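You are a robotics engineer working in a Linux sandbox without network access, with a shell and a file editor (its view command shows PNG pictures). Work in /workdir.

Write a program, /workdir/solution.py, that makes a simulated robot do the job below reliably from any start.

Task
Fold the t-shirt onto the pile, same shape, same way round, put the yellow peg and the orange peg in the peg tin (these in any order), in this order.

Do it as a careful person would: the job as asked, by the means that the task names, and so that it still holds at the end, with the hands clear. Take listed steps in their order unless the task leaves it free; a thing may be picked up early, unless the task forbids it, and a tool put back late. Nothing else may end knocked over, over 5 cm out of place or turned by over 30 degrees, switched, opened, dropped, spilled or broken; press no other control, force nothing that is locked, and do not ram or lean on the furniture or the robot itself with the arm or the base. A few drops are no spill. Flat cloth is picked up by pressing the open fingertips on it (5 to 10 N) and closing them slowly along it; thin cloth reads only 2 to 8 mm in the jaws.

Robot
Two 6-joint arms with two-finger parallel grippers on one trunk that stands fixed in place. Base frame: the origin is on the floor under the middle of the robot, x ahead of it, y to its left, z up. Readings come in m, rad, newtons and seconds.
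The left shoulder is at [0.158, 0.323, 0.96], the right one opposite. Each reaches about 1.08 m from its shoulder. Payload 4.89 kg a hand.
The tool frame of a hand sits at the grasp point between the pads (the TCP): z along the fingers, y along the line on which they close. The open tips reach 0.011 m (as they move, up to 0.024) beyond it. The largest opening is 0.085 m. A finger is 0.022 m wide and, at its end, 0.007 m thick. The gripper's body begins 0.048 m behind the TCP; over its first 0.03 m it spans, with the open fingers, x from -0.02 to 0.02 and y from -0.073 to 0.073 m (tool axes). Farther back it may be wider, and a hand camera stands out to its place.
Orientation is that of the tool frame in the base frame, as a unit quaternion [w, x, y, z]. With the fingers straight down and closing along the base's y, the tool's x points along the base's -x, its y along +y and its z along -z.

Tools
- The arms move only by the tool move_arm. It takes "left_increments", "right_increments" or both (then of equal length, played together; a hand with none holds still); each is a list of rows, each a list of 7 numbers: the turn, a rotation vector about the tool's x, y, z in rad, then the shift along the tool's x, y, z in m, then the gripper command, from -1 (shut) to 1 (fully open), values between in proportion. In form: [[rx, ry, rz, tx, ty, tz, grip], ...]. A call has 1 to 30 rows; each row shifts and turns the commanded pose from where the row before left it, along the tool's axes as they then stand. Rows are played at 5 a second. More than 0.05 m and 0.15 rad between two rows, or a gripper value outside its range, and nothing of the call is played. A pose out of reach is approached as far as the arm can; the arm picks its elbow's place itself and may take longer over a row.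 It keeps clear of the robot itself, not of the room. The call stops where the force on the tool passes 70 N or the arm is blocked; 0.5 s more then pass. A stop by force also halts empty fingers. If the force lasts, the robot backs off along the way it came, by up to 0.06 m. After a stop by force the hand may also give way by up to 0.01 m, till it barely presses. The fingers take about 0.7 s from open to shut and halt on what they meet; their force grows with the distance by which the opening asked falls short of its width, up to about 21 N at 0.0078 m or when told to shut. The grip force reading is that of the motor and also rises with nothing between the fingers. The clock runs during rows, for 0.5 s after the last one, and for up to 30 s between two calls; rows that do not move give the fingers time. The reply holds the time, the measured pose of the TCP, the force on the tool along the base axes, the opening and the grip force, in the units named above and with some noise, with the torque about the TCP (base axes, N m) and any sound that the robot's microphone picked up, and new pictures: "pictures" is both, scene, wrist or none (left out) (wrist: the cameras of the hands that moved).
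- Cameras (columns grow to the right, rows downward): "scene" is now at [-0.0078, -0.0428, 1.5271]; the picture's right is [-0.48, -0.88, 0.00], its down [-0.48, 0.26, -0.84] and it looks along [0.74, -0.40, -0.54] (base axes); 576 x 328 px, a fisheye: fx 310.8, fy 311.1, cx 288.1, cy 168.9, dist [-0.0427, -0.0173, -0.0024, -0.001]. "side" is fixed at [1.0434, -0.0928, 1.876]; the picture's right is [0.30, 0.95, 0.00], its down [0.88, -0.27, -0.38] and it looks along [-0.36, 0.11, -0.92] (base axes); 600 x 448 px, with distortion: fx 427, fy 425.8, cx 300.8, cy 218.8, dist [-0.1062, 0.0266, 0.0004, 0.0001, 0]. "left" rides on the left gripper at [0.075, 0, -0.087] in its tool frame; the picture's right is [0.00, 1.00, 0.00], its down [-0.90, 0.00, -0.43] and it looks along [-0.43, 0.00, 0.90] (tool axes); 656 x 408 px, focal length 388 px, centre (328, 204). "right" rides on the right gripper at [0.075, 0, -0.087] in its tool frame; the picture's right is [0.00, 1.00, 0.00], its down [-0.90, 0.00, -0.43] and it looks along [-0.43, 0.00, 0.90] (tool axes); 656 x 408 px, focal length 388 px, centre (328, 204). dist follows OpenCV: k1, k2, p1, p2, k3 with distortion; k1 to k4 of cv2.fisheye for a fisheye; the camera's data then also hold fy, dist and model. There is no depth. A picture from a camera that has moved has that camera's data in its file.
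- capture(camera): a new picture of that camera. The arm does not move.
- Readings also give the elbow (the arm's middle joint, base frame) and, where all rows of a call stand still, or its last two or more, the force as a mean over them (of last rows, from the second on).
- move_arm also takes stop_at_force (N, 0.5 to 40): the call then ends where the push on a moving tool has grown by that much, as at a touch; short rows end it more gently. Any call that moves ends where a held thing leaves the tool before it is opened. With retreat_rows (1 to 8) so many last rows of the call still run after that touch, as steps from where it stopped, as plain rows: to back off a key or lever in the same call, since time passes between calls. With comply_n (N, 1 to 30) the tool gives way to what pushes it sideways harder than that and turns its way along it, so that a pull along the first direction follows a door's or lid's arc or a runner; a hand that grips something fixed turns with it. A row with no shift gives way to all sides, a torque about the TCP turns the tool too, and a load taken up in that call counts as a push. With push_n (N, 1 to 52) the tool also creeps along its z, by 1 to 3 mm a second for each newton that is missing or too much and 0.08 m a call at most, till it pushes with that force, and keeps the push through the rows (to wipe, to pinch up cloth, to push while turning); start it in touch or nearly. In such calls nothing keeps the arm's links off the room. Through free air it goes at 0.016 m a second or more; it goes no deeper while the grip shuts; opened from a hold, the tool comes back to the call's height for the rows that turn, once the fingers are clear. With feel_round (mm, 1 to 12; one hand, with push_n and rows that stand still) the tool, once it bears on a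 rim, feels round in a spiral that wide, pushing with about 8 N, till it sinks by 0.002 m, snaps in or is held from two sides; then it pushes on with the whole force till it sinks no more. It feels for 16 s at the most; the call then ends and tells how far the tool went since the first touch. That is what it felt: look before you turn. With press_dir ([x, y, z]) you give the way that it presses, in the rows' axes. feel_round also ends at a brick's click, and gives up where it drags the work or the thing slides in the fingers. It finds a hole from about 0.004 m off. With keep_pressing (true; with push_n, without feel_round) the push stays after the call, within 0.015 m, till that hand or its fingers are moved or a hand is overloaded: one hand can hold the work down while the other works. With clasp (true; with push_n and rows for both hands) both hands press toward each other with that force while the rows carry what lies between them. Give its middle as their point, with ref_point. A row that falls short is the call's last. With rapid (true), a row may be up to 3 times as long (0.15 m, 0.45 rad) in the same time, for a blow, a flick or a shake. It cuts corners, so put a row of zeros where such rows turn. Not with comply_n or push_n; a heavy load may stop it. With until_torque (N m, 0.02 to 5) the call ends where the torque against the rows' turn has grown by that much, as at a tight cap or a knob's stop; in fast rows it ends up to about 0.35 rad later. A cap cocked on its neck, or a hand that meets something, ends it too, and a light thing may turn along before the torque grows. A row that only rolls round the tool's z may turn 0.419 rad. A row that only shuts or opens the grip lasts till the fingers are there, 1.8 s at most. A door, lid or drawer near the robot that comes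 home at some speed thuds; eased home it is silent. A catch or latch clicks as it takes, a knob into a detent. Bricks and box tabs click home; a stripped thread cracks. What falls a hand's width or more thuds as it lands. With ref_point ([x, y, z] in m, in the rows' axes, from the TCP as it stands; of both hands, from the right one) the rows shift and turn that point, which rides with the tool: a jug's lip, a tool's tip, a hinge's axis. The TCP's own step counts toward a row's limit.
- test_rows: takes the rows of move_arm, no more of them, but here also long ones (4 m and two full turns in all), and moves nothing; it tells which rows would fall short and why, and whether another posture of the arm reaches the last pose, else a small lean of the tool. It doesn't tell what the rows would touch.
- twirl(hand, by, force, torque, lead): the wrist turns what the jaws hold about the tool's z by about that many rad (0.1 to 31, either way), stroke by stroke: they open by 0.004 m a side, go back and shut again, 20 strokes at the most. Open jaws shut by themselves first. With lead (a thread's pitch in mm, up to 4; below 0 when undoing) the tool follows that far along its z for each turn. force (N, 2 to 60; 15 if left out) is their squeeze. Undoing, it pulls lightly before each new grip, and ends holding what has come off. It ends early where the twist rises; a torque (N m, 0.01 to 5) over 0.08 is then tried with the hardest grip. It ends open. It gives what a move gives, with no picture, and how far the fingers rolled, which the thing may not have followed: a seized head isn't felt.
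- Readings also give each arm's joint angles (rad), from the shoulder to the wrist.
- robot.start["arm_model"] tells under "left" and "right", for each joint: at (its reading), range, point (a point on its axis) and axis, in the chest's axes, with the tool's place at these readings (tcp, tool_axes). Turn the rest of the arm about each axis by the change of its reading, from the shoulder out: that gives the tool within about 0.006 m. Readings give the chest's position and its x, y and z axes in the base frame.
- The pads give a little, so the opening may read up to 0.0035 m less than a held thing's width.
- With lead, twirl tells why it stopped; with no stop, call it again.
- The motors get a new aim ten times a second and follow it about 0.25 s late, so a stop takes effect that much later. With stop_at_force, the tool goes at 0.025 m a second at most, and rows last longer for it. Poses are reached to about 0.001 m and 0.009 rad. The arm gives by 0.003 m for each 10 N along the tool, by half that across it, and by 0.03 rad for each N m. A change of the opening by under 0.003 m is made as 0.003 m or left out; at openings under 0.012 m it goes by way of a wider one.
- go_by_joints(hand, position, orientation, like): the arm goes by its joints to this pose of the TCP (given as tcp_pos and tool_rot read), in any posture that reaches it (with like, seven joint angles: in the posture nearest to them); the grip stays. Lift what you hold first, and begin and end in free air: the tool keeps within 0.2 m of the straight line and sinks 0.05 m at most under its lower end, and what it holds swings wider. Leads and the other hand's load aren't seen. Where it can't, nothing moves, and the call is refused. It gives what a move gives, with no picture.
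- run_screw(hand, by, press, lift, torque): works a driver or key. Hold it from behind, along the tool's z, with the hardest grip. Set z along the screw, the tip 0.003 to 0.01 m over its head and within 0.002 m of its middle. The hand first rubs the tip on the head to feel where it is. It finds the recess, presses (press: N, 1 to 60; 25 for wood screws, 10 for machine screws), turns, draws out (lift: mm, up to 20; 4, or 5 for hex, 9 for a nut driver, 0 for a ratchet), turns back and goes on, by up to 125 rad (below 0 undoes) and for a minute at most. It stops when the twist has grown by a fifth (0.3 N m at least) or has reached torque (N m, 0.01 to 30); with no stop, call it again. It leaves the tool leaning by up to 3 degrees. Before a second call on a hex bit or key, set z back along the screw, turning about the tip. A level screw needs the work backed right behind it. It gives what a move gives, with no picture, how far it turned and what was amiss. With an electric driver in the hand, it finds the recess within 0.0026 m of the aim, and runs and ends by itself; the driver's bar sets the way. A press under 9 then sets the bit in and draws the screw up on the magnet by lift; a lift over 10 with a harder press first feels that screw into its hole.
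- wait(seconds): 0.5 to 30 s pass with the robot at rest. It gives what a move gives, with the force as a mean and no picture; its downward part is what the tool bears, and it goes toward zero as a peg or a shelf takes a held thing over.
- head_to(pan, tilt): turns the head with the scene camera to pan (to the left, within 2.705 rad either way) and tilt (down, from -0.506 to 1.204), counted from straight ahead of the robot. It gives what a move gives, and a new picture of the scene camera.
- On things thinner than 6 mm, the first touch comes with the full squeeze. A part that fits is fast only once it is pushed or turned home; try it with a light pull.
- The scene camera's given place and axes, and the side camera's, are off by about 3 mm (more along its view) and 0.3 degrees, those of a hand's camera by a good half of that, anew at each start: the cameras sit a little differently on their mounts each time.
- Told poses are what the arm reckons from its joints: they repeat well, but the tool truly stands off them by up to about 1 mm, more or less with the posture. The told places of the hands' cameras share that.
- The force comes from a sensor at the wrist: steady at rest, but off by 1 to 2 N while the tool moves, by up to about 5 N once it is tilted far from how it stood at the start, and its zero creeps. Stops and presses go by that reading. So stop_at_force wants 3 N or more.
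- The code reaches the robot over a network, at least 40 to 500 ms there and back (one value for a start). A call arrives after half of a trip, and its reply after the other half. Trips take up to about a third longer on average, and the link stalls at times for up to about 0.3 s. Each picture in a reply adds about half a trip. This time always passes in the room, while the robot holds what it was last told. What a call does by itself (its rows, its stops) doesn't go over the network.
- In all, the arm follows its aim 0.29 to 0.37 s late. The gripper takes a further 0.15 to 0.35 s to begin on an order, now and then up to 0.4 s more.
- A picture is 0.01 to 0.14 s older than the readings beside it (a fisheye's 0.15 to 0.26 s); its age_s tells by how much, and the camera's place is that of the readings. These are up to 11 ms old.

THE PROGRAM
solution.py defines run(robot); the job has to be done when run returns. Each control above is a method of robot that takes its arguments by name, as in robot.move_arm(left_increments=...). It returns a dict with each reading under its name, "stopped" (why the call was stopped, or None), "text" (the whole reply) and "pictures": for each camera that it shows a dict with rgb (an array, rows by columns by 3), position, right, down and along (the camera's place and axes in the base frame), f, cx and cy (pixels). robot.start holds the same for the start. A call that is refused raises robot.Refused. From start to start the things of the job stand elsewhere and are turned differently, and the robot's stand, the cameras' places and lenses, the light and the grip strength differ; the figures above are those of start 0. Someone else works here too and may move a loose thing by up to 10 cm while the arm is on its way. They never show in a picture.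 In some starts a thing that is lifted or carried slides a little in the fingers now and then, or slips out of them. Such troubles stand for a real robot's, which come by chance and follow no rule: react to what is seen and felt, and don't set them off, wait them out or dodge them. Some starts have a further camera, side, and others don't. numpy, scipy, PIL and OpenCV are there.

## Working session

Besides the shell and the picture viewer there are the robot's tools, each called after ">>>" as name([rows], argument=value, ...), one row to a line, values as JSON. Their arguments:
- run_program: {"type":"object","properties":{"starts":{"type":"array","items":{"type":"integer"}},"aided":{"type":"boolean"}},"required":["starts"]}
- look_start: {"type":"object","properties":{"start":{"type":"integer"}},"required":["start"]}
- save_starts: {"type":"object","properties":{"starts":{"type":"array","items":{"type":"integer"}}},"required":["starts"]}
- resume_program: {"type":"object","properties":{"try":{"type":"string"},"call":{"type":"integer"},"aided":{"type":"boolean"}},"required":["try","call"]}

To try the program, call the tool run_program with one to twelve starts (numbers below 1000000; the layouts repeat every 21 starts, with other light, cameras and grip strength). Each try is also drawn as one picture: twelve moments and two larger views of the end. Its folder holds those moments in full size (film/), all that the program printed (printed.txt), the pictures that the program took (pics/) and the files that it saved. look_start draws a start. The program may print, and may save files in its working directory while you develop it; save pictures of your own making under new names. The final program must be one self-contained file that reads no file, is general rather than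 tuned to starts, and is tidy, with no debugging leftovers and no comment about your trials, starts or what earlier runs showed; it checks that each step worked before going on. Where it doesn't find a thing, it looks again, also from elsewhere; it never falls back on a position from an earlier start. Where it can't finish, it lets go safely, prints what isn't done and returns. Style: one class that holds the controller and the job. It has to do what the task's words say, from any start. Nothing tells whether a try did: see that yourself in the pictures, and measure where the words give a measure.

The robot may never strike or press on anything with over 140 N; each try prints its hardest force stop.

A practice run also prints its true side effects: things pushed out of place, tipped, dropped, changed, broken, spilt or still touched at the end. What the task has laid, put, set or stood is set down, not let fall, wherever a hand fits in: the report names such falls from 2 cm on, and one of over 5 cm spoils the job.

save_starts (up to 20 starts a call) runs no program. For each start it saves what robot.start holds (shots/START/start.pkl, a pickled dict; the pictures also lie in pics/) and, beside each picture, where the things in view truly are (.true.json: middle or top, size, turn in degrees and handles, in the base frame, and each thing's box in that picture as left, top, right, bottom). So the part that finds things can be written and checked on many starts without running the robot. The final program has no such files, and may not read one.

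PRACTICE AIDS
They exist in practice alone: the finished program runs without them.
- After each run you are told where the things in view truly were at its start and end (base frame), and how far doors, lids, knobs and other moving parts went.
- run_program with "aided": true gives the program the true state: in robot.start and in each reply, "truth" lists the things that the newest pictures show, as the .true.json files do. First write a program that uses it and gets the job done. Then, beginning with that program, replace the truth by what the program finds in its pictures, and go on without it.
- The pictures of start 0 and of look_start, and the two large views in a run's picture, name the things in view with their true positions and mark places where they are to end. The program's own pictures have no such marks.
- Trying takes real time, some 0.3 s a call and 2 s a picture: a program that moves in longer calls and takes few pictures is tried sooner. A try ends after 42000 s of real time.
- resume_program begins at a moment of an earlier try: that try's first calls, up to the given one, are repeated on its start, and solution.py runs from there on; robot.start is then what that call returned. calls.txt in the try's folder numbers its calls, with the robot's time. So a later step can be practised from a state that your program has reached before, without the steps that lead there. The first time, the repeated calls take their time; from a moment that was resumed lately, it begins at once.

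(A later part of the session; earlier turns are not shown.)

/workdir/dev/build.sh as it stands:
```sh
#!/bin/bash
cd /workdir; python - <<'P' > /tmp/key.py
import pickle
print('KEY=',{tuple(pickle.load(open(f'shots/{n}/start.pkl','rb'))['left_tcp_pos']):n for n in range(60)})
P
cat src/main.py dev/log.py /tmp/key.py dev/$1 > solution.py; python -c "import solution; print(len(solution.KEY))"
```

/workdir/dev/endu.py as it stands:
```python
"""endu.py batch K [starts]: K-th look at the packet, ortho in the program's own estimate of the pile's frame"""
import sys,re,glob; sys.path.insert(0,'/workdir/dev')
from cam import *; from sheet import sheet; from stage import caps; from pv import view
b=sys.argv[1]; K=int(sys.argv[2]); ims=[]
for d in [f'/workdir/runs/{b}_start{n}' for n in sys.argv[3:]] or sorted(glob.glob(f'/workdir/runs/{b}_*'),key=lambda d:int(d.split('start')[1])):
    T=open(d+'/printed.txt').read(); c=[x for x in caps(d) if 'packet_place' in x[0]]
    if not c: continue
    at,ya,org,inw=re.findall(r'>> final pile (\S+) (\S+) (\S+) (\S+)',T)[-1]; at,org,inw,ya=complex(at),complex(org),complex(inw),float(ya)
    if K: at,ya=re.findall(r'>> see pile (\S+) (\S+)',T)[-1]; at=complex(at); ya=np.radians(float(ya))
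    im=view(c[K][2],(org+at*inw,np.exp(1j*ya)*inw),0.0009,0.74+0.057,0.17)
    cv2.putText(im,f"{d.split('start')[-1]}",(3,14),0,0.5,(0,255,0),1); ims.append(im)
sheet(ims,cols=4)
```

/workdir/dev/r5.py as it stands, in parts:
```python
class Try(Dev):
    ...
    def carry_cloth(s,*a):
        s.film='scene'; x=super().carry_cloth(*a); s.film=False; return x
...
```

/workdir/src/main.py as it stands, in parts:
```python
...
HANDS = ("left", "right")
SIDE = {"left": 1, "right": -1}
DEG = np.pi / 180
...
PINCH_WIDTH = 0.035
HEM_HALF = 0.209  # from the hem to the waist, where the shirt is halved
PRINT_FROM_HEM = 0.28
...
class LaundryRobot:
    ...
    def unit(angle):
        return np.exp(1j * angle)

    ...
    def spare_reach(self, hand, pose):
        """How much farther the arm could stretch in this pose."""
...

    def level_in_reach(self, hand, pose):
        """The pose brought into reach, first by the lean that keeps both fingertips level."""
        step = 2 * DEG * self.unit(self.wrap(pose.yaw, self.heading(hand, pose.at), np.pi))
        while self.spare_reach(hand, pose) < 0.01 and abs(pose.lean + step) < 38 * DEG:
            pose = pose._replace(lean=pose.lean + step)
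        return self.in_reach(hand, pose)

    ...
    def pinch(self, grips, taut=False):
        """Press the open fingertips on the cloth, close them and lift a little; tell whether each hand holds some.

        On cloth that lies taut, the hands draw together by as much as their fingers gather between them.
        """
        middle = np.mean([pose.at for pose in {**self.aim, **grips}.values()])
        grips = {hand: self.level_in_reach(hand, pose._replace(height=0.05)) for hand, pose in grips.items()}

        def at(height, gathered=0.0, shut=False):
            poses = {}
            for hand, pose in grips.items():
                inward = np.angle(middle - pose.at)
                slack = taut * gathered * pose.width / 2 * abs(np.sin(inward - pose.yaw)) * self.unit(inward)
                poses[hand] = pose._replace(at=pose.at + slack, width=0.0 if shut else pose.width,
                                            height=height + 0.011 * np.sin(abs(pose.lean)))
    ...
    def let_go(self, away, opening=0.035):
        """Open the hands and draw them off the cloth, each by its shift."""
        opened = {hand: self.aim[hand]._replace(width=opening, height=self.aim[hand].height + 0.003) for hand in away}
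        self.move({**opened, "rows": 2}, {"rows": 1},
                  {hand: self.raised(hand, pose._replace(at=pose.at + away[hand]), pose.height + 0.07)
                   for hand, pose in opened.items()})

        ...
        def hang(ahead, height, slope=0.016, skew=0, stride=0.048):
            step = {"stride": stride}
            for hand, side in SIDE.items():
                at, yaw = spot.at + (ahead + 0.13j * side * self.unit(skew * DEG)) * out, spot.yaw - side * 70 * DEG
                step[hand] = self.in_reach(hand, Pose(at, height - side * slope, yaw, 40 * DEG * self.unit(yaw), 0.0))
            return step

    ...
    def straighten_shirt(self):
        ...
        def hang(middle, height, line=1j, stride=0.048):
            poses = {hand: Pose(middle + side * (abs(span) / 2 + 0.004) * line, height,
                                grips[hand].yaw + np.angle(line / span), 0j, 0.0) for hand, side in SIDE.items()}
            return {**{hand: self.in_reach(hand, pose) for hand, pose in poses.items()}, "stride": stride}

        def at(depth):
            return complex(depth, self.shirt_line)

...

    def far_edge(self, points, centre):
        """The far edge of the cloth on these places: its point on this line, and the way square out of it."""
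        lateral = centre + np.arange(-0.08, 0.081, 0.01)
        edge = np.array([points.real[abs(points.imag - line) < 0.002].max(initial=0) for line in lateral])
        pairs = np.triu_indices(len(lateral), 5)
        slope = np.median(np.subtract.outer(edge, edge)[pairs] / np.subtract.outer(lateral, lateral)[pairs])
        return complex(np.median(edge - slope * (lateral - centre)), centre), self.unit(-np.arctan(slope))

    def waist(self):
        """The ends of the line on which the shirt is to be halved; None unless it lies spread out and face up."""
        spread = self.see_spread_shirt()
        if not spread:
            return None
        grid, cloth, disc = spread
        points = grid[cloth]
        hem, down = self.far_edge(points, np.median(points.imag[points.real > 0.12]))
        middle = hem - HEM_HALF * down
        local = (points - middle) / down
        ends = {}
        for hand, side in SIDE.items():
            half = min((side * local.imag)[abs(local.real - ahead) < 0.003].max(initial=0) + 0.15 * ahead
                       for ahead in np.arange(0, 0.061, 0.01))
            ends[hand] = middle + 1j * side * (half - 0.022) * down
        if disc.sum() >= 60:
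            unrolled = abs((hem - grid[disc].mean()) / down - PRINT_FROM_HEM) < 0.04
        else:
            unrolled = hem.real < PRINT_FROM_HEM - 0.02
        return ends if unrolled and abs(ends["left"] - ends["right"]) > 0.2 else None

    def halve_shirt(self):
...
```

```bash
cd /workdir; grep -A4 -E "^\[58 " runs/016_start93/printed.txt | cut -c1-400; grep -h -E "carry_cloth<straighten_shirt 1[4-9]  l" runs/01[56]*/printed.txt | cut -c1-170; timeout 100 python dev/w5.py "n=9,all='HM'" 2>&1 | grep -E "\?|spots" | cut -c1-200
```

```text
[58 129.0|1207] move_arm pinch<straighten_shirt<straighten_shirt 16  l: 0.148+0.358j z0.006 F[-0.9  1.8  3.7] o0.0039 r: 0.332+0.246j z0.003 F[-1.5 -0.3  7.2] o0.0052
   ! left hand out of reach, approached as far as the arm can: row 8 (row 8: joint 3 at its end (1 is at the shoulder); short by 0.004 m and 0.0 rad)
[59 133.0|1331] move_arm carry_cloth<carry_cloth<straighten_shirt 15 R l: -0.051+0.402j z0.457 F[-1.   0.6 -0.1] o0.0039 r: -0.051+0.180j z0.457 F[ 0.1  0.1 -0.9] o0.0047 PICS scene
[60 137.4|1467] move_arm carry_cloth<carry_cloth<straighten_shirt 16  l: 0.221+0.404j z0.013 F[-3.3  2.4  2.5] o0.0039 r: 0.220+0.180j z0.012 F[ 0.3  0.3 -0.5] o0.0047 PICS scene
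[61 139.6|1536] move_arm let_go<straighten_shirt<straighten_shirt 5  l: 0.221+0.424j z0.086 F[-2.4  2.   2.4] o0.0348 r: 0.220+0.160j z0.085 F[0.2 0.7 0. ] o0.0348
[47 94.9|1445] move_arm carry_cloth<carry_cloth<straighten_shirt 15  l: 0.267+0.082j z0.011 F[-1.1 -0.2  0.4] o0.004 r: 0.272-0.133j z0.015 F[-0.3  0.1 -0.6] o0.0032 PICS
[47 105.8|1343] move_arm carry_cloth<carry_cloth<straighten_shirt 15  l: 0.270+0.089j z0.012 F[-0.6 -1.1  0.2] o0.0039 r: 0.273-0.116j z0.015 F[ 0.1  0.4 -0.1] o0.0028 PI
[54 129.1|1732] move_arm carry_cloth<carry_cloth<straighten_shirt 15  l: 0.271+0.079j z0.012 F[-0.6 -0.3 -0.6] o0.0032 r: 0.272-0.129j z0.014 F[-0.7  0.2  0.7] o0.0036 PI
[54 117.4|1663] move_arm carry_cloth<carry_cloth<straighten_shirt 15  l: 0.270+0.202j z0.012 F[-0.3  0.2  0.4] o0.0029 r: 0.271+0.001j z0.014 F[-0.3 -0.3  0.4] o0.0043 PI
[47 98.1|1494] move_arm carry_cloth<carry_cloth<straighten_shirt 15  l: 0.270+0.129j z0.014 F[-1.6  0.   0.6] o0.0044 r: 0.269-0.049j z0.012 F[-0.7 -0.4  0.3] o0.0041 PIC
[60 138.1|1689] move_arm carry_cloth<carry_cloth<straighten_shirt 16  l: 0.220+0.399j z0.013 F[ 2.5 -4.7 -1.7] o0.0029 r: 0.220+0.177j z0.012 F[-0.2  0.9  0.2] o0.004 PIC
[29 72.8|1305] move_arm carry_cloth<carry_cloth<straighten_shirt 15  l: 0.269+0.081j z0.011 F[-0.1  0.5  0.9] o0.004 r: 0.268-0.131j z0.011 F[-1.4 -0.1  0.4] o0.0031 PICS
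[47 112.7|1768] move_arm carry_cloth<carry_cloth<straighten_shirt 15  l: 0.271+0.124j z0.012 F[-0.6  0.5 -0.2] o0.0032 r: 0.271-0.052j z0.012 F[-0.6  0.4 -0.1] o0.0048 PI
[47 103.2|1645] move_arm carry_cloth<carry_cloth<straighten_shirt 15  l: 0.270+0.082j z0.013 F[-0.1  0.9  0.2] o0.0036 r: 0.270-0.129j z0.012 F[ 0.2  1.  -0.3] o0.0036 PI
[54 119.7|1400] move_arm carry_cloth<carry_cloth<straighten_shirt 16  l: 0.260+0.320j z0.013 F[0.1 0.2 0.3] o0.0032 r: 0.258+0.088j z0.011 F[-0.8 -3.4  3. ] o0.0032 PICS 
[54 124.2|1559] move_arm carry_cloth<carry_cloth<straighten_shirt 15  l: 0.267+0.157j z0.011 F[-0.3 -0.3  0.4] o0.0032 r: 0.272-0.056j z0.013 F[-0.5  0.  -0.1] o0.0039 PI
[60 137.4|1467] move_arm carry_cloth<carry_cloth<straighten_shirt 16  l: 0.221+0.404j z0.013 F[-3.3  2.4  2.5] o0.0039 r: 0.220+0.180j z0.012 F[ 0.3  0.3 -0.5] o0.0047 PI
[34 45.9|3] >> spots Place(at=(0.12884128636913433+0.02499999999998548j), yaw=np.float64(-0.8968981284304264)) 0.40120183767017736 0.29101166848564847 Place(at=(0.1400592448119149+0.04953021191338139j
  ? pinch<straighten_shirt left at 0.15+0.36j z0.10 spare 0.011 yaw-head 44 q6 37 lean 23+23j
  ? pinch<straighten_shirt right at 0.34+0.22j z0.10 spare 0.142 yaw-head 37 q6 47 lean 0+0j
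  ? pinch<straighten_shirt left at 0.15+0.36j z0.06 spare 0.013 yaw-head 44 q6 37 lean 23+23j
  ? pinch<straighten_shirt right at 0.34+0.22j z0.05 spare 0.150 yaw-head 37 q6 47 lean 0+0j
  ? pinch<straighten_shirt left at 0.15+0.36j z0.01 spare 0.012 yaw-head 44 q6 37 lean 23+23j
  ? pinch<straighten_shirt right at 0.34+0.22j z0.01 spare 0.155 yaw-head 37 q6 47 lean 0+0j
  ? pinch<straighten_shirt left at 0.15+0.36j z0.01 spare 0.012 yaw-head 44 q6 37 lean 23+23j
  ? pinch<straighten_shirt right at 0.34+0.22j z-0.00 spare 0.156 yaw-head 37 q6 47 lean 0+0j
  ? pinch<straighten_shirt left at 0.16+0.35j z0.01 spare 0.006 yaw-head 44 q6 37 lean 23+23j
  ? pinch<straighten_shirt right at 0.34+0.23j z-0.00 spare 0.158 yaw-head 36 q6 46 lean 0+0j
  ? pinch<straighten_shirt left at 0.16+0.35j z0.01 spare -0.002 yaw-head 45 q6 38 lean 23+23j
  ? pinch<straighten_shirt right at 0.33+0.23j z-0.00 spare 0.160 yaw-head 35 q6 45 lean 0+0j
  ? pinch<straighten_shirt left at 0.16+0.35j z0.01 spare -0.002 yaw-head 45 q6 38 lean 23+23j
  ? pinch<straighten_shirt left at 0.16+0.35j z0.01 spare -0.002 yaw-head 45 q6 38 lean 23+23j
  ? pinch<straighten_shirt left at 0.16+0.35j z0.01 spare -0.002 yaw-head 45 q6 38 lean 23+23j
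  ? pinch<straighten_shirt left at 0.16+0.35j z0.01 spare -0.002 yaw-head 45 q6 38 lean 23+23j
  ? pinch<straighten_shirt left at 0.16+0.35j z0.01 spare -0.002 yaw-head 45 q6 38 lean 23+23j
  ? pinch<straighten_shirt left at 0.16+0.35j z0.01 spare -0.002 yaw-head 45 q6 38 lean 23+23j
  ? pinch<straighten_shirt right at 0.33+0.23j z0.00 spare 0.160 yaw-head 35 q6 45 lean 0+0j
  ? pinch<straighten_shirt left at 0.16+0.35j z0.01 spare -0.002 yaw-head 45 q6 38 lean 23+23j
  ? pinch<straighten_shirt left at 0.16+0.35j z0.01 spare -0.002 yaw-head 45 q6 38 lean 23+23j
  ? pinch<straighten_shirt left at 0.16+0.35j z0.01 spare -0.002 yaw-head 45 q6 38 lean 23+23j
  ? pinch<straighten_shirt left at 0.16+0.35j z0.01 spare -0.002 yaw-head 45 q6 38 lean 23+23j
  ? pinch<straighten_shirt left at 0.16+0.35j z0.02 spare -0.002 yaw-head 45 q6 38 lean 23+23j
  ? pinch<straighten_shirt left at 0.16+0.35j z0.02 spare -0.002 yaw-head 45 q6 38 lean 23+23j
  ? pinch<straighten_shirt right at 0.33+0.23j z0.02 spare 0.159 yaw-head 35 q6 45 lean 0+0j
  ? pinch<straighten_shirt left at 0.16+0.35j z0.02 spare -0.002 yaw-head 45 q6 38 lean 23+23j
  ? pinch<straighten_shirt left at 0.16+0.35j z0.02 spare -0.002 yaw-head 45 q6 38 lean 23+23j
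  ? pinch<straighten_shirt left at 0.16+0.35j z0.02 spare -0.002 yaw-head 45 q6 38 lean 23+23j
  ? carry_cloth<carry_cloth left at 0.16+0.33j z0.08 spare 0.017 yaw-head 46 q6 38 lean 24-0j
  ? carry_cloth<carry_cloth right at 0.33+0.21j z0.08 spare 0.165 yaw-head 37 q6 47 lean 0+0j
  ? carry_cloth<carry_cloth left at 0.10+0.40j z0.33 spare 0.011 yaw-head -13 q6 -22 lean 24+1j
  ? carry_cloth<carry_cloth right at 0.10+0.19j z0.33 spare 0.226 yaw-head -31 q6 -17 lean 0+0j
  ? carry_cloth<carry_cloth left at -0.05+0.40j z0.46 spare 0.019 yaw-head -14 q6 -24 lean 12+1j
  ? carry_cloth<carry_cloth right at -0.05+0.19j z0.46 spare 0.188 yaw-head -44 q6 -29 lean 0+0j
  ? carry_cloth<carry_cloth left at -0.05+0.40j z0.27 spare 0.056 yaw-head -14 q6 -23 lean 0+0j
  ? carry_cloth<carry_cloth right at -0.05+0.19j z0.27 spare 0.328 yaw-head -44 q6 -29 lean 0+0j
  ? carry_cloth<carry_cloth left at 0.06+0.40j z0.16 spare 0.017 yaw-head -13 q6 -22 lean 6+0j
  ? carry_cloth<carry_cloth right at 0.06+0.19j z0.16 spare 0.339 yaw-head -34 q6 -20 lean 0+0j
  ? carry_cloth<carry_cloth left at 0.16+0.40j z0.04 spare 0.015 yaw-head -13 q6 -21 lean 26+1j
  ? carry_cloth<carry_cloth right at 0.16+0.19j z0.04 spare 0.309 yaw-head -26 q6 -14 lean 0+0j
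  ? carry_cloth<carry_cloth left at 0.22+0.40j z0.01 spare 0.011 yaw-head -13 q6 -18 lean 52+3j
  ? carry_cloth<carry_cloth right at 0.22+0.19j z0.01 spare 0.269 yaw-head -22 q6 -11 lean 0+0j
  ? let_go<straighten_shirt left at 0.22+0.40j z0.01 spare 0.010 yaw-head -13 q6 -18 lean 52+3j
  ? let_go<straighten_shirt right at 0.22+0.19j z0.01 spare 0.269 yaw-head -22 q6 -11 lean 0+0j
  ? let_go<straighten_shirt left at 0.22+0.42j z0.09 spare 0.017 yaw-head -14 q6 -19 lean 52+3j
  ? let_go<straighten_shirt right at 0.22+0.17j z0.09 spare 0.270 yaw-head -21 q6 -9 lean 0+0j
  ? pinch<halve_shirt left at 0.22+0.42j z0.10 spare 0.018 yaw-head -14 q6 -19 lean 52+3j
  ? pinch<halve_shirt right at 0.22+0.17j z0.10 spare 0.266 yaw-head -21 q6 -9 lean 0+0j
  ? pinch<halve_shirt left at 0.03+0.41j z0.10 spare 0.029 yaw-head -95 q6 -103 lean 0+0j
  ? pinch<halve_shirt right at 0.03+0.17j z0.10 spare 0.393 yaw-head -146 q6 -131 lean 0+0j
  ? pinch<halve_shirt left at 0.03+0.41j z0.05 spare 0.037 yaw-head -95 q6 -103 lean 0+0j
  ? pinch<halve_shirt right at 0.03+0.17j z0.05 spare 0.407 yaw-head -146 q6 -131 lean 0+0j
  ? pinch<halve_shirt left at 0.03+0.41j z0.01 spare 0.041 yaw-head -95 q6 -103 lean 0+0j
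  ? pinch<halve_shirt right at 0.03+0.17j z0.01 spare 0.415 yaw-head -146 q6 -131 lean 0+0j
  ? pinch<halve_shirt left at 0.03+0.41j z-0.00 spare 0.041 yaw-head -95 q6 -103 lean 0+0j
  ? pinch<halve_shirt right at 0.03+0.17j z-0.00 spare 0.416 yaw-head -146 q6 -131 lean 0+0j
  ? pinch<halve_shirt left at 0.03+0.41j z-0.00 spare 0.041 yaw-head -95 q6 -103 lean 0+0j
  ? pinch<halve_shirt right at 0.03+0.17j z-0.00 spare 0.416 yaw-head -146 q6 -131 lean 0+0j
  ? pinch<halve_shirt left at 0.03+0.41j z0.00 spare 0.041 yaw-head -95 q6 -103 lean 0+0j
  ? pinch<halve_shirt right at 0.03+0.17j z0.00 spare 0.415 yaw-head -146 q6 -131 lean 0+0j
  ? pinch<halve_shirt left at 0.03+0.41j z0.02 spare 0.040 yaw-head -95 q6 -103 lean 0+0j
  ? pinch<halve_shirt right at 0.03+0.17j z0.02 spare 0.413 yaw-head -146 q6 -131 lean 0+0j
  ? carry_cloth<carry_cloth left at 0.03+0.41j z0.11 spare 0.027 yaw-head -95 q6 -103 lean 0+0j
  ? carry_cloth<carry_cloth right at 0.03+0.17j z0.11 spare 0.390 yaw-head -146 q6 -130 lean 0+0j
  ? carry_cloth<carry_cloth left at 0.01+0.52j z0.24 spare 0.015 yaw-head -102 q6 -111 lean 4+1j
  ? carry_cloth<carry_cloth right at 0.01+0.28j z0.24 spare 0.254 yaw-head -153 q6 -140 lean 0+0j
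  ? carry_cloth<carry_cloth left at -0.06+0.52j z0.26 spare 0.052 yaw-head -103 q6 -113 lean 0+0j
  ? carry_cloth<carry_cloth right at -0.06+0.28j z0.26 spare 0.268 yaw-head -159 q6 -146 lean 0+0j
  ? carry_cloth<carry_cloth left at -0.06+0.52j z0.19 spare 0.077 yaw-head -103 q6 -113 lean 0+0j
  ? carry_cloth<carry_cloth right at -0.06+0.28j z0.19 spare 0.304 yaw-head -159 q6 -146 lean 0+0j
  ? carry_cloth<carry_cloth left at -0.00+0.52j z0.14 spare 0.038 yaw-head -102 q6 -111 lean 0+0j
  ? carry_cloth<carry_cloth right at -0.00+0.28j z0.14 spare 0.304 yaw-head -154 q6 -141 lean 0+0j
  ? carry_cloth<carry_cloth left at 0.07+0.52j z0.07 spare 0.012 yaw-head -101 q6 -110 lean 6+1j
  ? carry_cloth<carry_cloth right at 0.07+0.28j z0.07 spare 0.290 yaw-head -149 q6 -136 lean 0+0j
  ? carry_cloth<carry_cloth left at 0.12+0.52j z0.03 spare 0.015 yaw-head -101 q6 -109 lean 18+3j
  ? carry_cloth<carry_cloth right at 0.12+0.28j z0.03 spare 0.268 yaw-head -144 q6 -133 lean 0+0j
  ? carry_cloth<carry_cloth left at 0.17+0.52j z0.01 spare 0.012 yaw-head -100 q6 -108 lean 30+5j
  ? carry_cloth<carry_cloth right at 0.17+0.28j z0.01 spare 0.242 yaw-head -141 q6 -130 lean 0+0j
  ? let_go<halve_shirt left at 0.17+0.52j z0.02 spare 0.011 yaw-head -100 q6 -108 lean 30+5j
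  ? let_go<halve_shirt right at 0.17+0.28j z0.02 spare 0.242 yaw-head -141 q6 -130 lean 0+0j
  ? let_go<halve_shirt left at 0.19+0.52j z0.09 spare 0.010 yaw-head -100 q6 -107 lean 37+7j
  ? let_go<halve_shirt right at 0.19+0.28j z0.09 spare 0.214 yaw-head -140 q6 -129 lean 0+0j
  ? look_at<look_at left at 0.19+0.52j z0.12 spare 0.014 yaw-head -100 q6 -107 lean 39+7j
  ? look_at<look_at right at 0.19+0.28j z0.12 spare 0.206 yaw-head -140 q6 -129 lean 0+0j
  ? look_at<look_at left at -0.45+0.34j z0.30 spare 0.385 yaw-head 0 q6 -20 lean 0+0j
  ? look_at<look_at right at 0.11-0.33j z0.31 spare 0.391 yaw-head 0 q6 21 lean 0+0j
  ? push_pile<push_pile right at 0.15-0.47j z0.13 spare 0.428 yaw-head 93 q6 116 lean 5+11j
  ? push_pile<push_pile right at 0.15-0.47j z0.03 spare 0.460 yaw-head 93 q6 116 lean 5+11j
  ? push_pile<push_pile right at 0.15-0.47j z0.01 spare 0.464 yaw-head 93 q6 116 lean 5+11j
  ? push_pile<push_pile right at 0.16-0.45j z0.01 spare 0.468 yaw-head 90 q6 113 lean 5+11j
  ? push_pile<push_pile right at 0.16-0.42j z0.01 spare 0.479 yaw-head 85 q6 109 lean 5+11j
  ? push_pile<push_pile right at 0.17-0.40j z0.01 spare 0.488 yaw-head 80 q6 105 lean 6+11j
  ? push_pile<push_pile right at 0.18-0.37j z0.01 spare 0.494 yaw-head 75 q6 100 lean 6+10j
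  ? push_pile<push_pile right at 0.18-0.34j z0.01 spare 0.498 yaw-head 70 q6 95 lean 6+10j
  ? push_pile<push_pile right at 0.19-0.32j z0.01 spare 0.499 yaw-head 65 q6 90 lean 6+10j
  ? push_pile<push_pile right at 0.20-0.29j z0.01 spare 0.498 yaw-head 61 q6 84 lean 7+10j
  ? push_pile<push_pile right at 0.21-0.27j z0.01 spare 0.495 yaw-head 56 q6 79 lean 7+10j
  ? push_pile<push_pile right at 0.22-0.24j z0.01 spare 0.488 yaw-head 51 q6 74 lean 7+10j
  ? push_pile<push_pile right at 0.20-0.26j z0.01 spare 0.502 yaw-head 54 q6 77 lean 7+10j
  ? look_at<look_at right at 0.20-0.26j z0.12 spare 0.472 yaw-head 54 q6 77 lean 7+10j
  ? look_at<look_at left at -0.45+0.34j z0.30 spare 0.385 yaw-head 0 q6 -20 lean 0+0j
  ? look_at<look_at right at 0.19-0.17j z0.31 spare 0.335 yaw-head -0 q6 17 lean 0+0j
  ? push_pile<push_pile right at 0.39-0.27j z0.13 spare 0.207 yaw-head -36 q6 -22 lean -10+7j
  ? push_pile<push_pile right at 0.39-0.27j z0.03 spare 0.228 yaw-head -36 q6 -22 lean -10+7j
  ? push_pile<push_pile right at 0.39-0.27j z0.01 spare 0.231 yaw-head -36 q6 -22 lean -10+7j
  ? push_pile<push_pile right at 0.37-0.25j z0.01 spare 0.252 yaw-head -37 q6 -23 lean -10+7j
  ? push_pile<push_pile right at 0.35-0.24j z0.01 spare 0.275 yaw-head -40 q6 -25 lean -9+7j
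  ? push_pile<push_pile right at 0.33-0.22j z0.01 spare 0.298 yaw-head -43 q6 -27 lean -9+8j
  ? push_pile<push_pile right at 0.31-0.21j z0.01 spare 0.320 yaw-head -47 q6 -30 lean -9+8j
  ? push_pile<push_pile right at 0.29-0.19j z0.01 spare 0.341 yaw-head -50 q6 -33 lean -9+8j
  ? push_pile<push_pile right at 0.27-0.17j z0.01 spare 0.362 yaw-head -54 q6 -36 lean -8+8j
  ? push_pile<push_pile right at 0.25-0.15j z0.01 spare 0.381 yaw-head -58 q6 -39 lean -8+9j
  ? push_pile<push_pile right at 0.23-0.13j z0.01 spare 0.398 yaw-head -62 q6 -42 lean -8+9j
  ? push_pile<push_pile right at 0.21-0.12j z0.01 spare 0.415 yaw-head -67 q6 -45 lean -8+9j
  ? push_pile<push_pile right at 0.19-0.10j z0.01 spare 0.430 yaw-head -71 q6 -49 lean -7+9j
  ? push_pile<push_pile right at 0.21-0.11j z0.01 spare 0.418 yaw-head -68 q6 -47 lean -7+9j
  ? look_at<look_at right at 0.21-0.11j z0.12 spare 0.389 yaw-head -68 q6 -47 lean -7+9j
  ? look_at<look_at left at -0.45+0.34j z0.30 spare 0.385 yaw-head 0 q6 -20 lean 0+0j
  ? look_at<look_at right at 0.06-0.03j z0.31 spare 0.382 yaw-head 0 q6 20 lean 0+0j
  ? clamp_open_end<clamp_open_end right at -0.07+0.48j z0.14 spare 0.186 yaw-head -165 q6 -159 lean 70-0j
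  ? clamp_open_end<clamp_open_end right at -0.07+0.48j z-0.02 spare 0.160 yaw-head -165 q6 -159 lean 70-0j
  ? clamp_open_end<clamp_open_end right at -0.02+0.48j z-0.02 spare 0.151 yaw-head -161 q6 -150 lean 70-0j
  ? clamp_open_end<clamp_open_end right at 0.01+0.48j z-0.02 spare 0.145 yaw-head -160 q6 -145 lean 70-0j
  ? feel<clamp_open_end right at 0.01+0.48j z0.05 spare 0.162 yaw-head -160 q6 -145 lean 70-0j
  ? clamp_open_end<clamp_open_end right at 0.00+0.48j z0.01 spare 0.159 yaw-head -160 q6 -149 lean 70-0j
  ? carry_cloth<carry_cloth right at 0.00+0.48j z0.12 spare 0.178 yaw-head -160 q6 -149 lean 70-0j
  ? carry_cloth<carry_cloth clearance 0.023 ('fore', 'w3', '0.16+0.49j z0.12', '0.00+0.48j z0.12')
  ? fold_onto_pile<fold_onto_pile left at 0.01+0.04j z0.07 spare 0.097 yaw-head 150 q6 142 lean 21-2j
  ? fold_onto_pile<fold_onto_pile left at 0.01+0.04j z0.07 spare 0.097 yaw-head 150 q6 142 lean 21-2j
  ? fold_onto_pile<fold_onto_pile left at 0.01+0.04j z0.15 spare 0.085 yaw-head 150 q6 142 lean 21-2j
```

```bash
cd /workdir; cat dev/endv.py; python dev/endu.py 016 0; grep -h ">> packet" runs/015*/printed.txt | cut -c1-330 | awk 'NR%3==1' | head -14
```

```text
"""endv.py batch [starts]: last look at the packet, ortho in the true red frame, plus truth measures"""
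import sys,re,glob; sys.path.insert(0,'/workdir/dev')
from cam import *; from sheet import sheet; from stage import caps; from pv import view
b=sys.argv[1]; K=int(sys.argv[2]); ims=[]
for d in [f'/workdir/runs/{b}_start{n}' for n in sys.argv[3:]] or sorted(glob.glob(f'/workdir/runs/{b}_*'),key=lambda d:int(d.split('start')[1])):
    T=open(d+'/printed.txt').read(); c=[x for x in caps(d) if 'packet_place' in x[0]]
    if not c: continue
    org,inw=re.findall(r'>> table \((\S+)\) (\S+)',T)[-1]; org=complex(org); inw=np.exp(1j*np.radians(float(inw)))
    P=re.findall(r'>> packet .*top (\S+) \| red true (\S+) (\S+) white true (\S+) (\S+)',T); top,at,ya,wat,wya=P[K]
    im=view(c[K][2],(org+complex(at)*inw,np.exp(1j*np.radians(float(ya)+90))*inw),0.0009,0.74+0.057,0.17)
    cv2.putText(im,f"{d.split('start')[-1]} top {top}",(3,14),0,0.5,(0,255,0),1); ims.append(im)
sheet(ims,cols=4)
[84 193.1|3438] >> packet 0.121-0.318j 84 own (82+25j z43) (68-35j z43) (-2+41j z53) (41-9j z42) neck (98-15j z43) out (-116+79j z59) (-121-89j z63) (78-94j z52) (89+93j z60) top 0.080 | red true 0.111-0.331j 174 white true 0.105-0.337j 172
[95 214.1|3454] >> packet 0.106-0.201j 90 own (104+19j z44) (77-51j z43) (-13+41j z51) (58-20j z43) neck (97-23j z44) out (102+84j z59) (-101+83j z61) (-120-80j z66) (72-98j z55) top 0.081 | red true 0.101-0.214j -179 white true 0.102-0.219j -179
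[107 239.8|3748] >> packet 0.150-0.247j 180 own (85+24j z44) (63-48j z43) (-32+37j z51) (42-18j z43) neck (85-19j z43) out (65-95j z60) (79+92j z55) (-123+76j z60) (-130-88j z68) top 0.078 | red true 0.154-0.250j -88 white true 0.161-0.248j -89
[88 188.6|3352] >> packet 0.171-0.608j 133 own (100+10j z44) (70-43j z43) (9+31j z52) (41-34j z43) neck (94-8j z50) out (85+85j z60) (-111+55j z54) (-123-83j z56) (71-106j z54) top 0.085 | red true 0.170-0.612j -136 white true 0.167-0.611j -138
[95 207.7|3468] >> packet 0.113-0.197j 84 own (77+6j z43) (78-47j z43) (-12+36j z51) (39-27j z42) neck (96-20j z43) out (-115+72j z60) (-122-83j z68) (78-96j z60) (77+93j z52) top 0.077 | red true 0.111-0.207j 173 white true 0.109-0.208j 173
[107 233.8|3748] >> packet 0.175-0.460j 0 own (62+2j z43) (66-50j z43) (-27+29j z51) (25-32j z42) neck (85-23j z43) out (61+91j z50) (-132+64j z60) (-135-91j z68) (66-101j z58) top 0.076 | red true 0.180-0.454j -92 white true 0.182-0.453j -91
[96 218.0|3510] >> packet 0.181-0.273j 16 own (98+70j z42) (68-35j z43) (-26+33j z51) (49-8j z42) neck (88-14j z44) out (69-95j z59) (86+107j z50) (-113+71j z53) (-130-82j z43) top 0.078 | red true 0.188-0.274j -74 white true 0.191-0.270j -75
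[116 302.6|4450] >> packet 0.251-0.535j 154 own (90+20j z45) (71-51j z43) (-8+35j z52) (40-5j z42) neck (100-16j z46) out (87+85j z67) (-117+69j z60) (-123-71j z54) (77-97j z61) top 0.080 | red true 0.247-0.532j -116 white true 0.250-0.527j -118
[92 208.2|3640] >> packet 0.184-0.635j 151 own (93+23j z43) (68-38j z43) (-26+47j z58) (34-20j z43) neck (85-27j z57) out (95+84j z53) (-108+79j z55) (-133-76j z66) (64-91j z51) top 0.075 | red true 0.187-0.637j -120 white true 0.184-0.636j -121
[99 258.9|3811] >> packet 0.112-0.276j 80 own (99+33j z43) (80-37j z43) (-5+44j z58) (60-16j z42) neck (101-18j z43) out (-102+69j z54) (-119-83j z49) (78-97j z52) (94+92j z55) top 0.078 | red true 0.102-0.280j 172 white true 0.096-0.283j 171
[111 292.4|4139] >> packet 0.195-0.464j 3 own (102+32j z43) (79-37j z43) (-2+48j z56) (59-15j z43) neck (103-19j z43) out (79-95j z57) (98+94j z53) (-98+79j z53) (-123-71j z50) top 0.075 | red true 0.191-0.466j -83 white true 0.198-0.461j -86
[109 240.0|3965] >> packet 0.259-0.390j 153 own (61+41j z43) (52-34j z43) (-24+40j z51) (21-8j z42) neck (66-4j z49) out (61+94j z55) (-136+65j z66) (-131-98j z54) (66-95j z55) top 0.079 | red true 0.260-0.396j -115 white true 0.261-0.392j -116
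[91 202.4|3252] >> packet 0.123-0.193j 86 own (65+34j z43) (70-44j z46) (-9+48j z50) (46-2j z43) neck (96-28j z43) out (-110+98j z47) (-118-80j z59) (85-94j z52) (88+100j z58) top 0.079 | red true 0.112-0.203j 175 white true 0.106-0.209j 173
[92 210.8|3442] >> packet 0.113-0.206j 86 own (112+29j z43) (76-24j z43) (-8+32j z63) (62-26j z43) neck (109-26j z43) out (-76+70j z60) (-117-87j z59) (83-95j z44) (118+79j z53) top 0.080 | red true 0.106-0.208j 179 white true 0.105-0.214j 179
```

View /workdir/v/s.png

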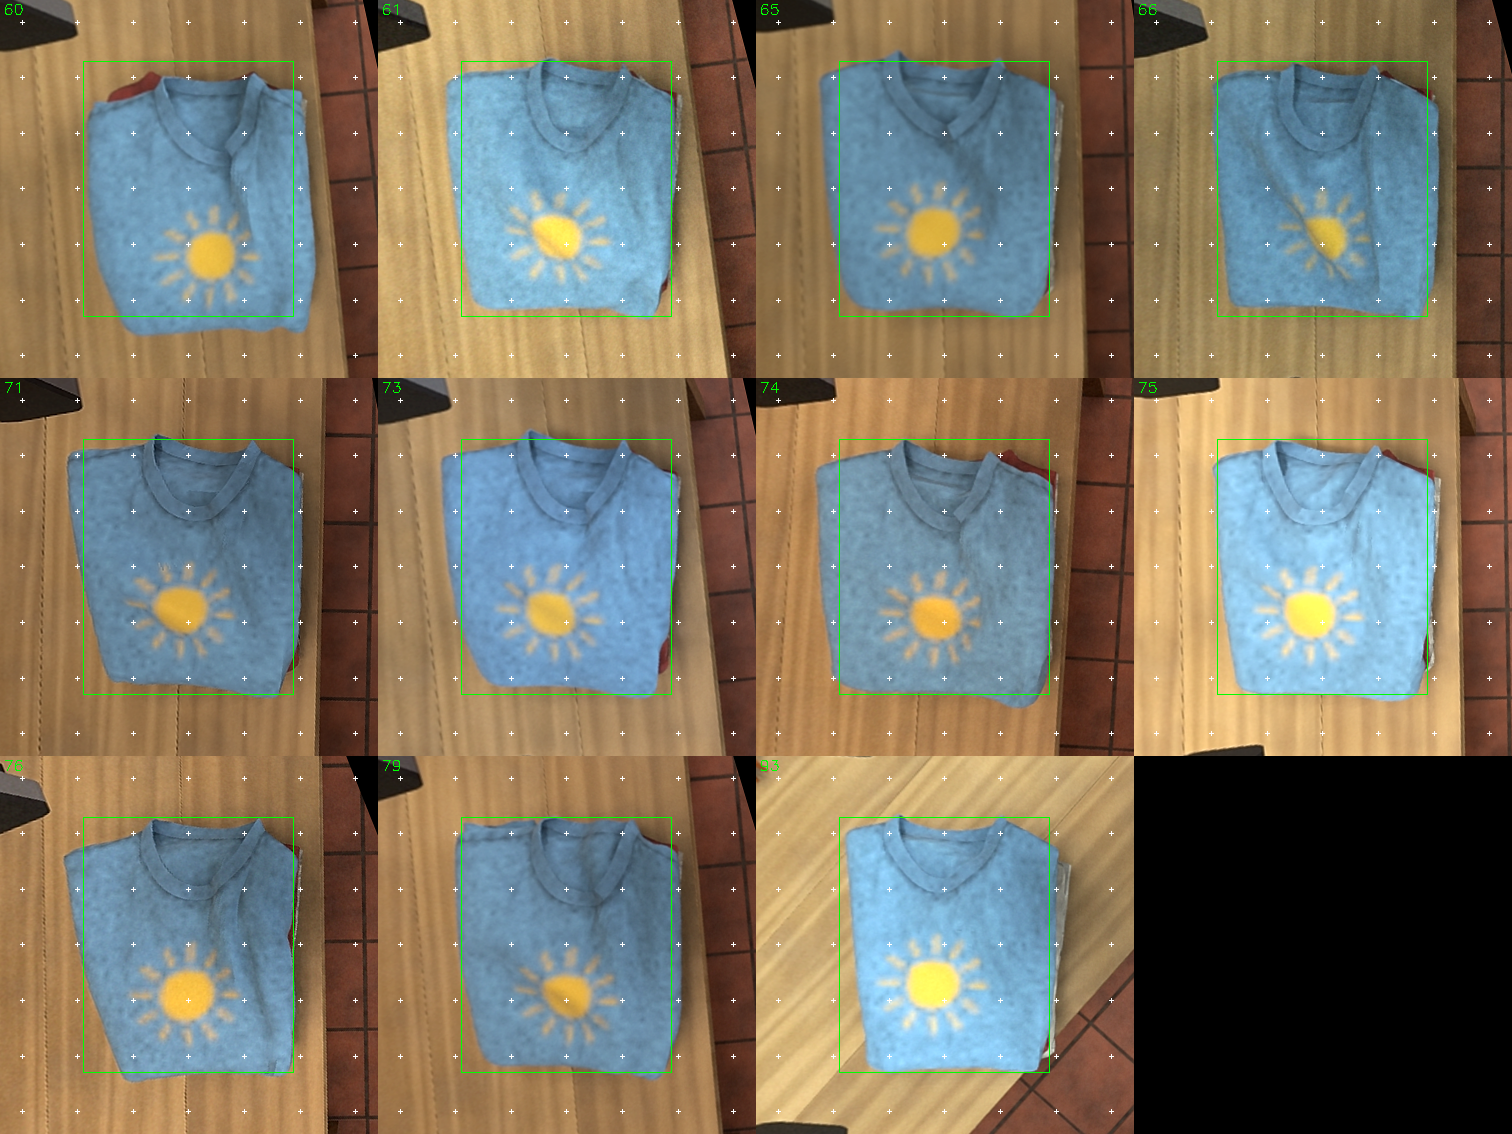

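```bash
cd /workdir; python - <<'P'
s=open('src/main.py').read()
old=s[s.index('        def at(depth):\n            return complex(depth, self.shirt_line)'):s.index('    def far_edge')]
new='''        def laid(turn):
            way = self.unit(turn)
            return [hang(1j * self.shirt_line + HEM_DEPTH * way.real - left * way, height, 1j * self.unit(part * turn))
                    for left, height, part in ((0.21, 0.16, 0.4), (0.06, 0.04, 1), (0.0, 0.012, 1))]

        # Where a hand cannot reach so far in, the shirt lies slanted, so that enough of it is on the table to stay.
        turn = min(sorted(np.arange(-25, 26, 5) * DEG, key=abs),
                   key=lambda turn: max(52 * DEG, *(abs(laid(turn)[-1][hand].lean) for hand in HANDS)))
        edge = 1j * (self.shirt_line - HEM_DEPTH * np.sin(turn))
        if not (self.carry_cloth(hang(start, 0.08, span / abs(span)), hang(edge + 0.1, 0.33, stride=0.07),
                                 hang(edge - 0.05, 0.46, stride=0.06), {"rows": 2})
                and self.carry_cloth(hang(edge - 0.05, 0.27, stride=0.06), *laid(turn))):
            return False
        self.let_go({hand: 0.02j * side for hand, side in SIDE.items()})
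        self.places["shirt"], self.hem_way = edge + 0.15 * self.unit(turn), turn
        return True

'''
s=s.replace(old,new)
s=s.replace('''HEM_HALF = 0.209''','''HEM_DEPTH = 0.27  # how far the hem is drawn onto the table, with the chest hanging over the edge
HEM_HALF = 0.209''')
old=s[s.index('        if disc.sum() >= 60:\n            unrolled'):s.index('        return ends if unrolled')]
new='''        if disc.sum() >= 60:
            hem = (ends["left"] + ends["right"]) / 2 + HEM_HALF * down
            unrolled = abs((hem - grid[disc].mean()) / down - PRINT_FROM_HEM) < 0.04
        else:
            unrolled = hem.real / down.real < PRINT_FROM_HEM - 0.02
'''
s=s.replace(old,new)
s=s.replace('''    def level_in_reach(self, hand, pose):''','''    def level_in_reach(self, hand, pose, spare):''')
s=s.replace('''        while self.spare_reach(hand, pose) < 0.01 and abs(pose.lean + step) < 38 * DEG:''','''        while self.spare_reach(hand, pose) < spare and abs(pose.lean + step) < 40 * DEG:''')
s=s.replace('''        grips = {hand: self.level_in_reach(hand, pose._replace(height=0.05)) for hand, pose in grips.items()}''','''        grips = {hand: self.level_in_reach(hand, pose._replace(height=0.05), 0.022 if taut else 0.01)
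                 for hand, pose in grips.items()}''')
open('src/main.py','w').write(s)
P
bash dev/build.sh r5.py; timeout 100 python dev/w5.py "n=9,all='H'" 2>&1 | grep -E "\?|spots" | grep -E "straighten|carry_cloth<" | uniq | cut -c1-200 | head -50; sed -n 1,60p dev/stage.py; sed -n 1,40p dev/cam.py
```

```text
60
  ? pinch<straighten_shirt left at 0.15+0.36j z0.10 spare 0.022 yaw-head 44 q6 36 lean 28+28j
  ? pinch<straighten_shirt right at 0.34+0.22j z0.10 spare 0.142 yaw-head 37 q6 47 lean 0+0j
  ? pinch<straighten_shirt left at 0.15+0.36j z0.06 spare 0.023 yaw-head 44 q6 36 lean 28+28j
  ? pinch<straighten_shirt right at 0.34+0.22j z0.05 spare 0.150 yaw-head 37 q6 47 lean 0+0j
  ? pinch<straighten_shirt left at 0.15+0.36j z0.01 spare 0.021 yaw-head 44 q6 36 lean 28+28j
  ? pinch<straighten_shirt right at 0.34+0.22j z0.01 spare 0.155 yaw-head 37 q6 47 lean 0+0j
  ? pinch<straighten_shirt left at 0.15+0.36j z0.01 spare 0.021 yaw-head 44 q6 36 lean 28+28j
  ? pinch<straighten_shirt right at 0.34+0.22j z-0.00 spare 0.156 yaw-head 37 q6 47 lean 0+0j
  ? pinch<straighten_shirt left at 0.16+0.35j z0.01 spare 0.015 yaw-head 44 q6 36 lean 28+28j
  ? pinch<straighten_shirt right at 0.34+0.23j z-0.00 spare 0.158 yaw-head 36 q6 46 lean 0+0j
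  ? pinch<straighten_shirt left at 0.16+0.35j z0.01 spare 0.006 yaw-head 45 q6 36 lean 28+28j
  ? pinch<straighten_shirt right at 0.33+0.23j z-0.00 spare 0.160 yaw-head 35 q6 45 lean 0+0j
  ? pinch<straighten_shirt left at 0.16+0.35j z0.01 spare 0.007 yaw-head 45 q6 36 lean 28+28j
  ? pinch<straighten_shirt right at 0.33+0.23j z0.00 spare 0.160 yaw-head 35 q6 45 lean 0+0j
  ? pinch<straighten_shirt left at 0.16+0.35j z0.02 spare 0.008 yaw-head 45 q6 36 lean 28+28j
  ? pinch<straighten_shirt right at 0.33+0.23j z0.02 spare 0.159 yaw-head 35 q6 45 lean 0+0j
  ? carry_cloth<carry_cloth left at 0.16+0.33j z0.08 spare 0.017 yaw-head 46 q6 38 lean 24-0j
  ? carry_cloth<carry_cloth right at 0.33+0.21j z0.08 spare 0.165 yaw-head 37 q6 47 lean 0+0j
  ? carry_cloth<carry_cloth left at 0.10+0.30j z0.33 spare 0.012 yaw-head -8 q6 -16 lean 24-1j
  ? carry_cloth<carry_cloth right at 0.10+0.09j z0.33 spare 0.278 yaw-head -24 q6 -9 lean 0+0j
  ? carry_cloth<carry_cloth left at -0.05+0.30j z0.46 spare 0.019 yaw-head -7 q6 -17 lean 12-1j
  ? carry_cloth<carry_cloth right at -0.05+0.09j z0.46 spare 0.235 yaw-head -39 q6 -20 lean 0+0j
  ? carry_cloth<carry_cloth left at -0.05+0.30j z0.27 spare 0.057 yaw-head -7 q6 -17 lean 0+0j
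  ? carry_cloth<carry_cloth right at -0.05+0.09j z0.27 spare 0.390 yaw-head -39 q6 -20 lean 0+0j
  ? carry_cloth<carry_cloth left at 0.04+0.32j z0.16 spare 0.016 yaw-head -1 q6 -10 lean 2-0j
  ? carry_cloth<carry_cloth right at 0.07+0.12j z0.16 spare 0.383 yaw-head -20 q6 -5 lean 0+0j
  ? carry_cloth<carry_cloth left at 0.16+0.37j z0.04 spare 0.012 yaw-head 8 q6 1 lean 24+1j
  ? carry_cloth<carry_cloth right at 0.23+0.17j z0.04 spare 0.269 yaw-head -1 q6 11 lean 0+0j
  ? carry_cloth<carry_cloth left at 0.22+0.39j z0.01 spare 0.012 yaw-head 7 q6 1 lean 46+2j
  ? carry_cloth<carry_cloth right at 0.29+0.19j z0.01 spare 0.215 yaw-head 1 q6 12 lean 0+0j
  ? let_go<straighten_shirt left at 0.22+0.39j z0.01 spare 0.011 yaw-head 7 q6 1 lean 46+2j
  ? let_go<straighten_shirt right at 0.29+0.19j z0.01 spare 0.215 yaw-head 1 q6 12 lean 0+0j
  ? let_go<straighten_shirt left at 0.22+0.41j z0.09 spare 0.015 yaw-head 6 q6 0 lean 46+2j
  ? let_go<straighten_shirt right at 0.29+0.17j z0.09 spare 0.217 yaw-head 2 q6 13 lean 0+0j
  ? carry_cloth<carry_cloth right at 0.01+0.28j z0.24 spare 0.254 yaw-head -153 q6 -140 lean 0+0j
  ? carry_cloth<carry_cloth right at -0.06+0.28j z0.26 spare 0.268 yaw-head -159 q6 -146 lean 0+0j
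  ? carry_cloth<carry_cloth right at -0.06+0.28j z0.19 spare 0.304 yaw-head -159 q6 -146 lean 0+0j
  ? carry_cloth<carry_cloth right at -0.00+0.28j z0.14 spare 0.304 yaw-head -154 q6 -141 lean 0+0j
  ? carry_cloth<carry_cloth right at 0.00+0.48j z0.12 spare 0.178 yaw-head -160 q6 -149 lean 70-0j
  ? carry_cloth<carry_cloth clearance 0.023 ('fore', 'w3', '0.16+0.49j z0.12', '0.00+0.48j z0.12')
"""stage.py batch pattern index cols scale [starts]: the pictures taken by the index-th capture whose log line matches"""
import sys,glob,re,os; sys.path.insert(0,'/workdir/dev')
from sheet import sheet; import cv2
def caps(d):
    """(log line, following text, file) for each wrist/side capture"""
    L=open(d+'/printed.txt').read().split('\n'); out=[]; idx={}
    files={c:sorted(glob.glob(f'{d}/pics/*_{c}.png'))[1:] for c in('left','right','side')}
    last=''
    for i,l in enumerate(L):
        m=re.match(r'\[\d+ \S+\] capture \S+ (left|right|side)',l); cams=[m[1]] if m else []
        if '011_' in d and 'move_arm carry_cloth<tuck' in l and 'pinch<tuck' in last: cams=['left','right']
        if ' PICS ' in l: cams=[c for c in l.split(' PICS ')[1].split() if c!='scene']
        if ' move_arm ' in l: last=l
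        for c in cams:
            k=idx.get(c,0); idx[c]=k+1
            if k<len(files[c]): out.append((l if m else l+' CAM'+c,L[i+1],files[c][k]))
    return out
if __name__=='__main__':
    b,pat,ks,cols,sc=sys.argv[1:6]; ims=[]
    ds=[f'/workdir/runs/{b}_start{n}' for n in sys.argv[6:]] or sorted(glob.glob(f'/workdir/runs/{b}_*'))
    for d in ds:
        c=[x for x in caps(d) if re.search(pat,x[0])]
        for k in map(int,ks.split(',')):
            if -len(c)<=k<len(c):
                im=cv2.imread(c[k][2]); cr=os.environ.get('CROP')
                if cr: x0,y0,x1,y1=map(int,cr.split(',')); im=im[y0:y1,x0:x1]
                im=cv2.resize(im,None,fx=float(sc),fy=float(sc),interpolation=cv2.INTER_AREA if float(sc)<1 else cv2.INTER_CUBIC)
                cv2.putText(im,d.split('start')[-1]+':'+c[k][2].split('/')[-1][:3],(3,14),0,0.5,(0,255,0),1); ims.append(im)
    sheet(ims,cols=int(cols))
import numpy as np, cv2, json
def load(path):
    c=json.load(open(path[:-4]+'.json')); c['rgb']=cv2.imread(path)[:,:,::-1].copy(); return c
def project(c,P):
    A=np.array([c['right'],c['down'],c['along']],float); q=(np.asarray(P,float)-np.array(c['position']))@A.T
    z=np.maximum(q[...,2],1e-6); x=q[...,0]/z; y=q[...,1]/z
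    m=c.get('model')
    if m=='fisheye':
        k=c['dist']; r=np.hypot(x,y)+1e-12; t=np.minimum(np.arctan(r),1.3); s=t*(1+k[0]*t**2+k[1]*t**4+k[2]*t**6+k[3]*t**8)/r; x=x*s;y=y*s
    elif m=='radial':
        k=c['dist']; r2=x*x+y*y; s=1+k[0]*r2+k[1]*r2*r2; x,y=x*s+2*k[2]*x*y+k[3]*(r2+2*x*x),y*s+k[2]*(r2+2*y*y)+2*k[3]*x*y
    return np.stack([c['f']*x+c['cx'],c.get('fy',c['f'])*y+c['cy']],-1)
def ray(c,uv):
    uv=np.asarray(uv,float).reshape(-1,1,2); K=np.array([[c['f'],0,c['cx']],[0,c.get('fy',c['f']),c['cy']],[0,0,1]])
    m=c.get('model')
    if m=='fisheye': n=cv2.fisheye.undistortPoints(uv,K,np.array(c['dist'],float))
    elif m=='radial': n=cv2.undistortPoints(uv,K,np.array(c['dist'],float))
    else: n=cv2.undistortPoints(uv,K,None)
    n=n.reshape(-1,2); d=np.c_[n,np.ones(len(n))]@np.array([c['right'],c['down'],c['along']],float)
    return d/np.linalg.norm(d,axis=1,keepdims=True)
def onplane(c,uv,z):
    d=ray(c,uv); p=np.array(c['position']); return p+d*((z-p[2])/d[:,2])[:,None]
def ortho(c,x0,x1,y0,y1,res,z=0.74):
    xs=np.arange(x1,x0,-res); ys=np.arange(y1,y0,-res)
    P=np.stack([*np.meshgrid(xs,ys,indexing='ij'),np.full((len(xs),len(ys)),z)],-1)
    uv=project(c,P).astype(np.float32)
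    return cv2.remap(np.ascontiguousarray(c['rgb'][:,:,::-1]),uv[...,0],uv[...,1],cv2.INTER_LINEAR)
```

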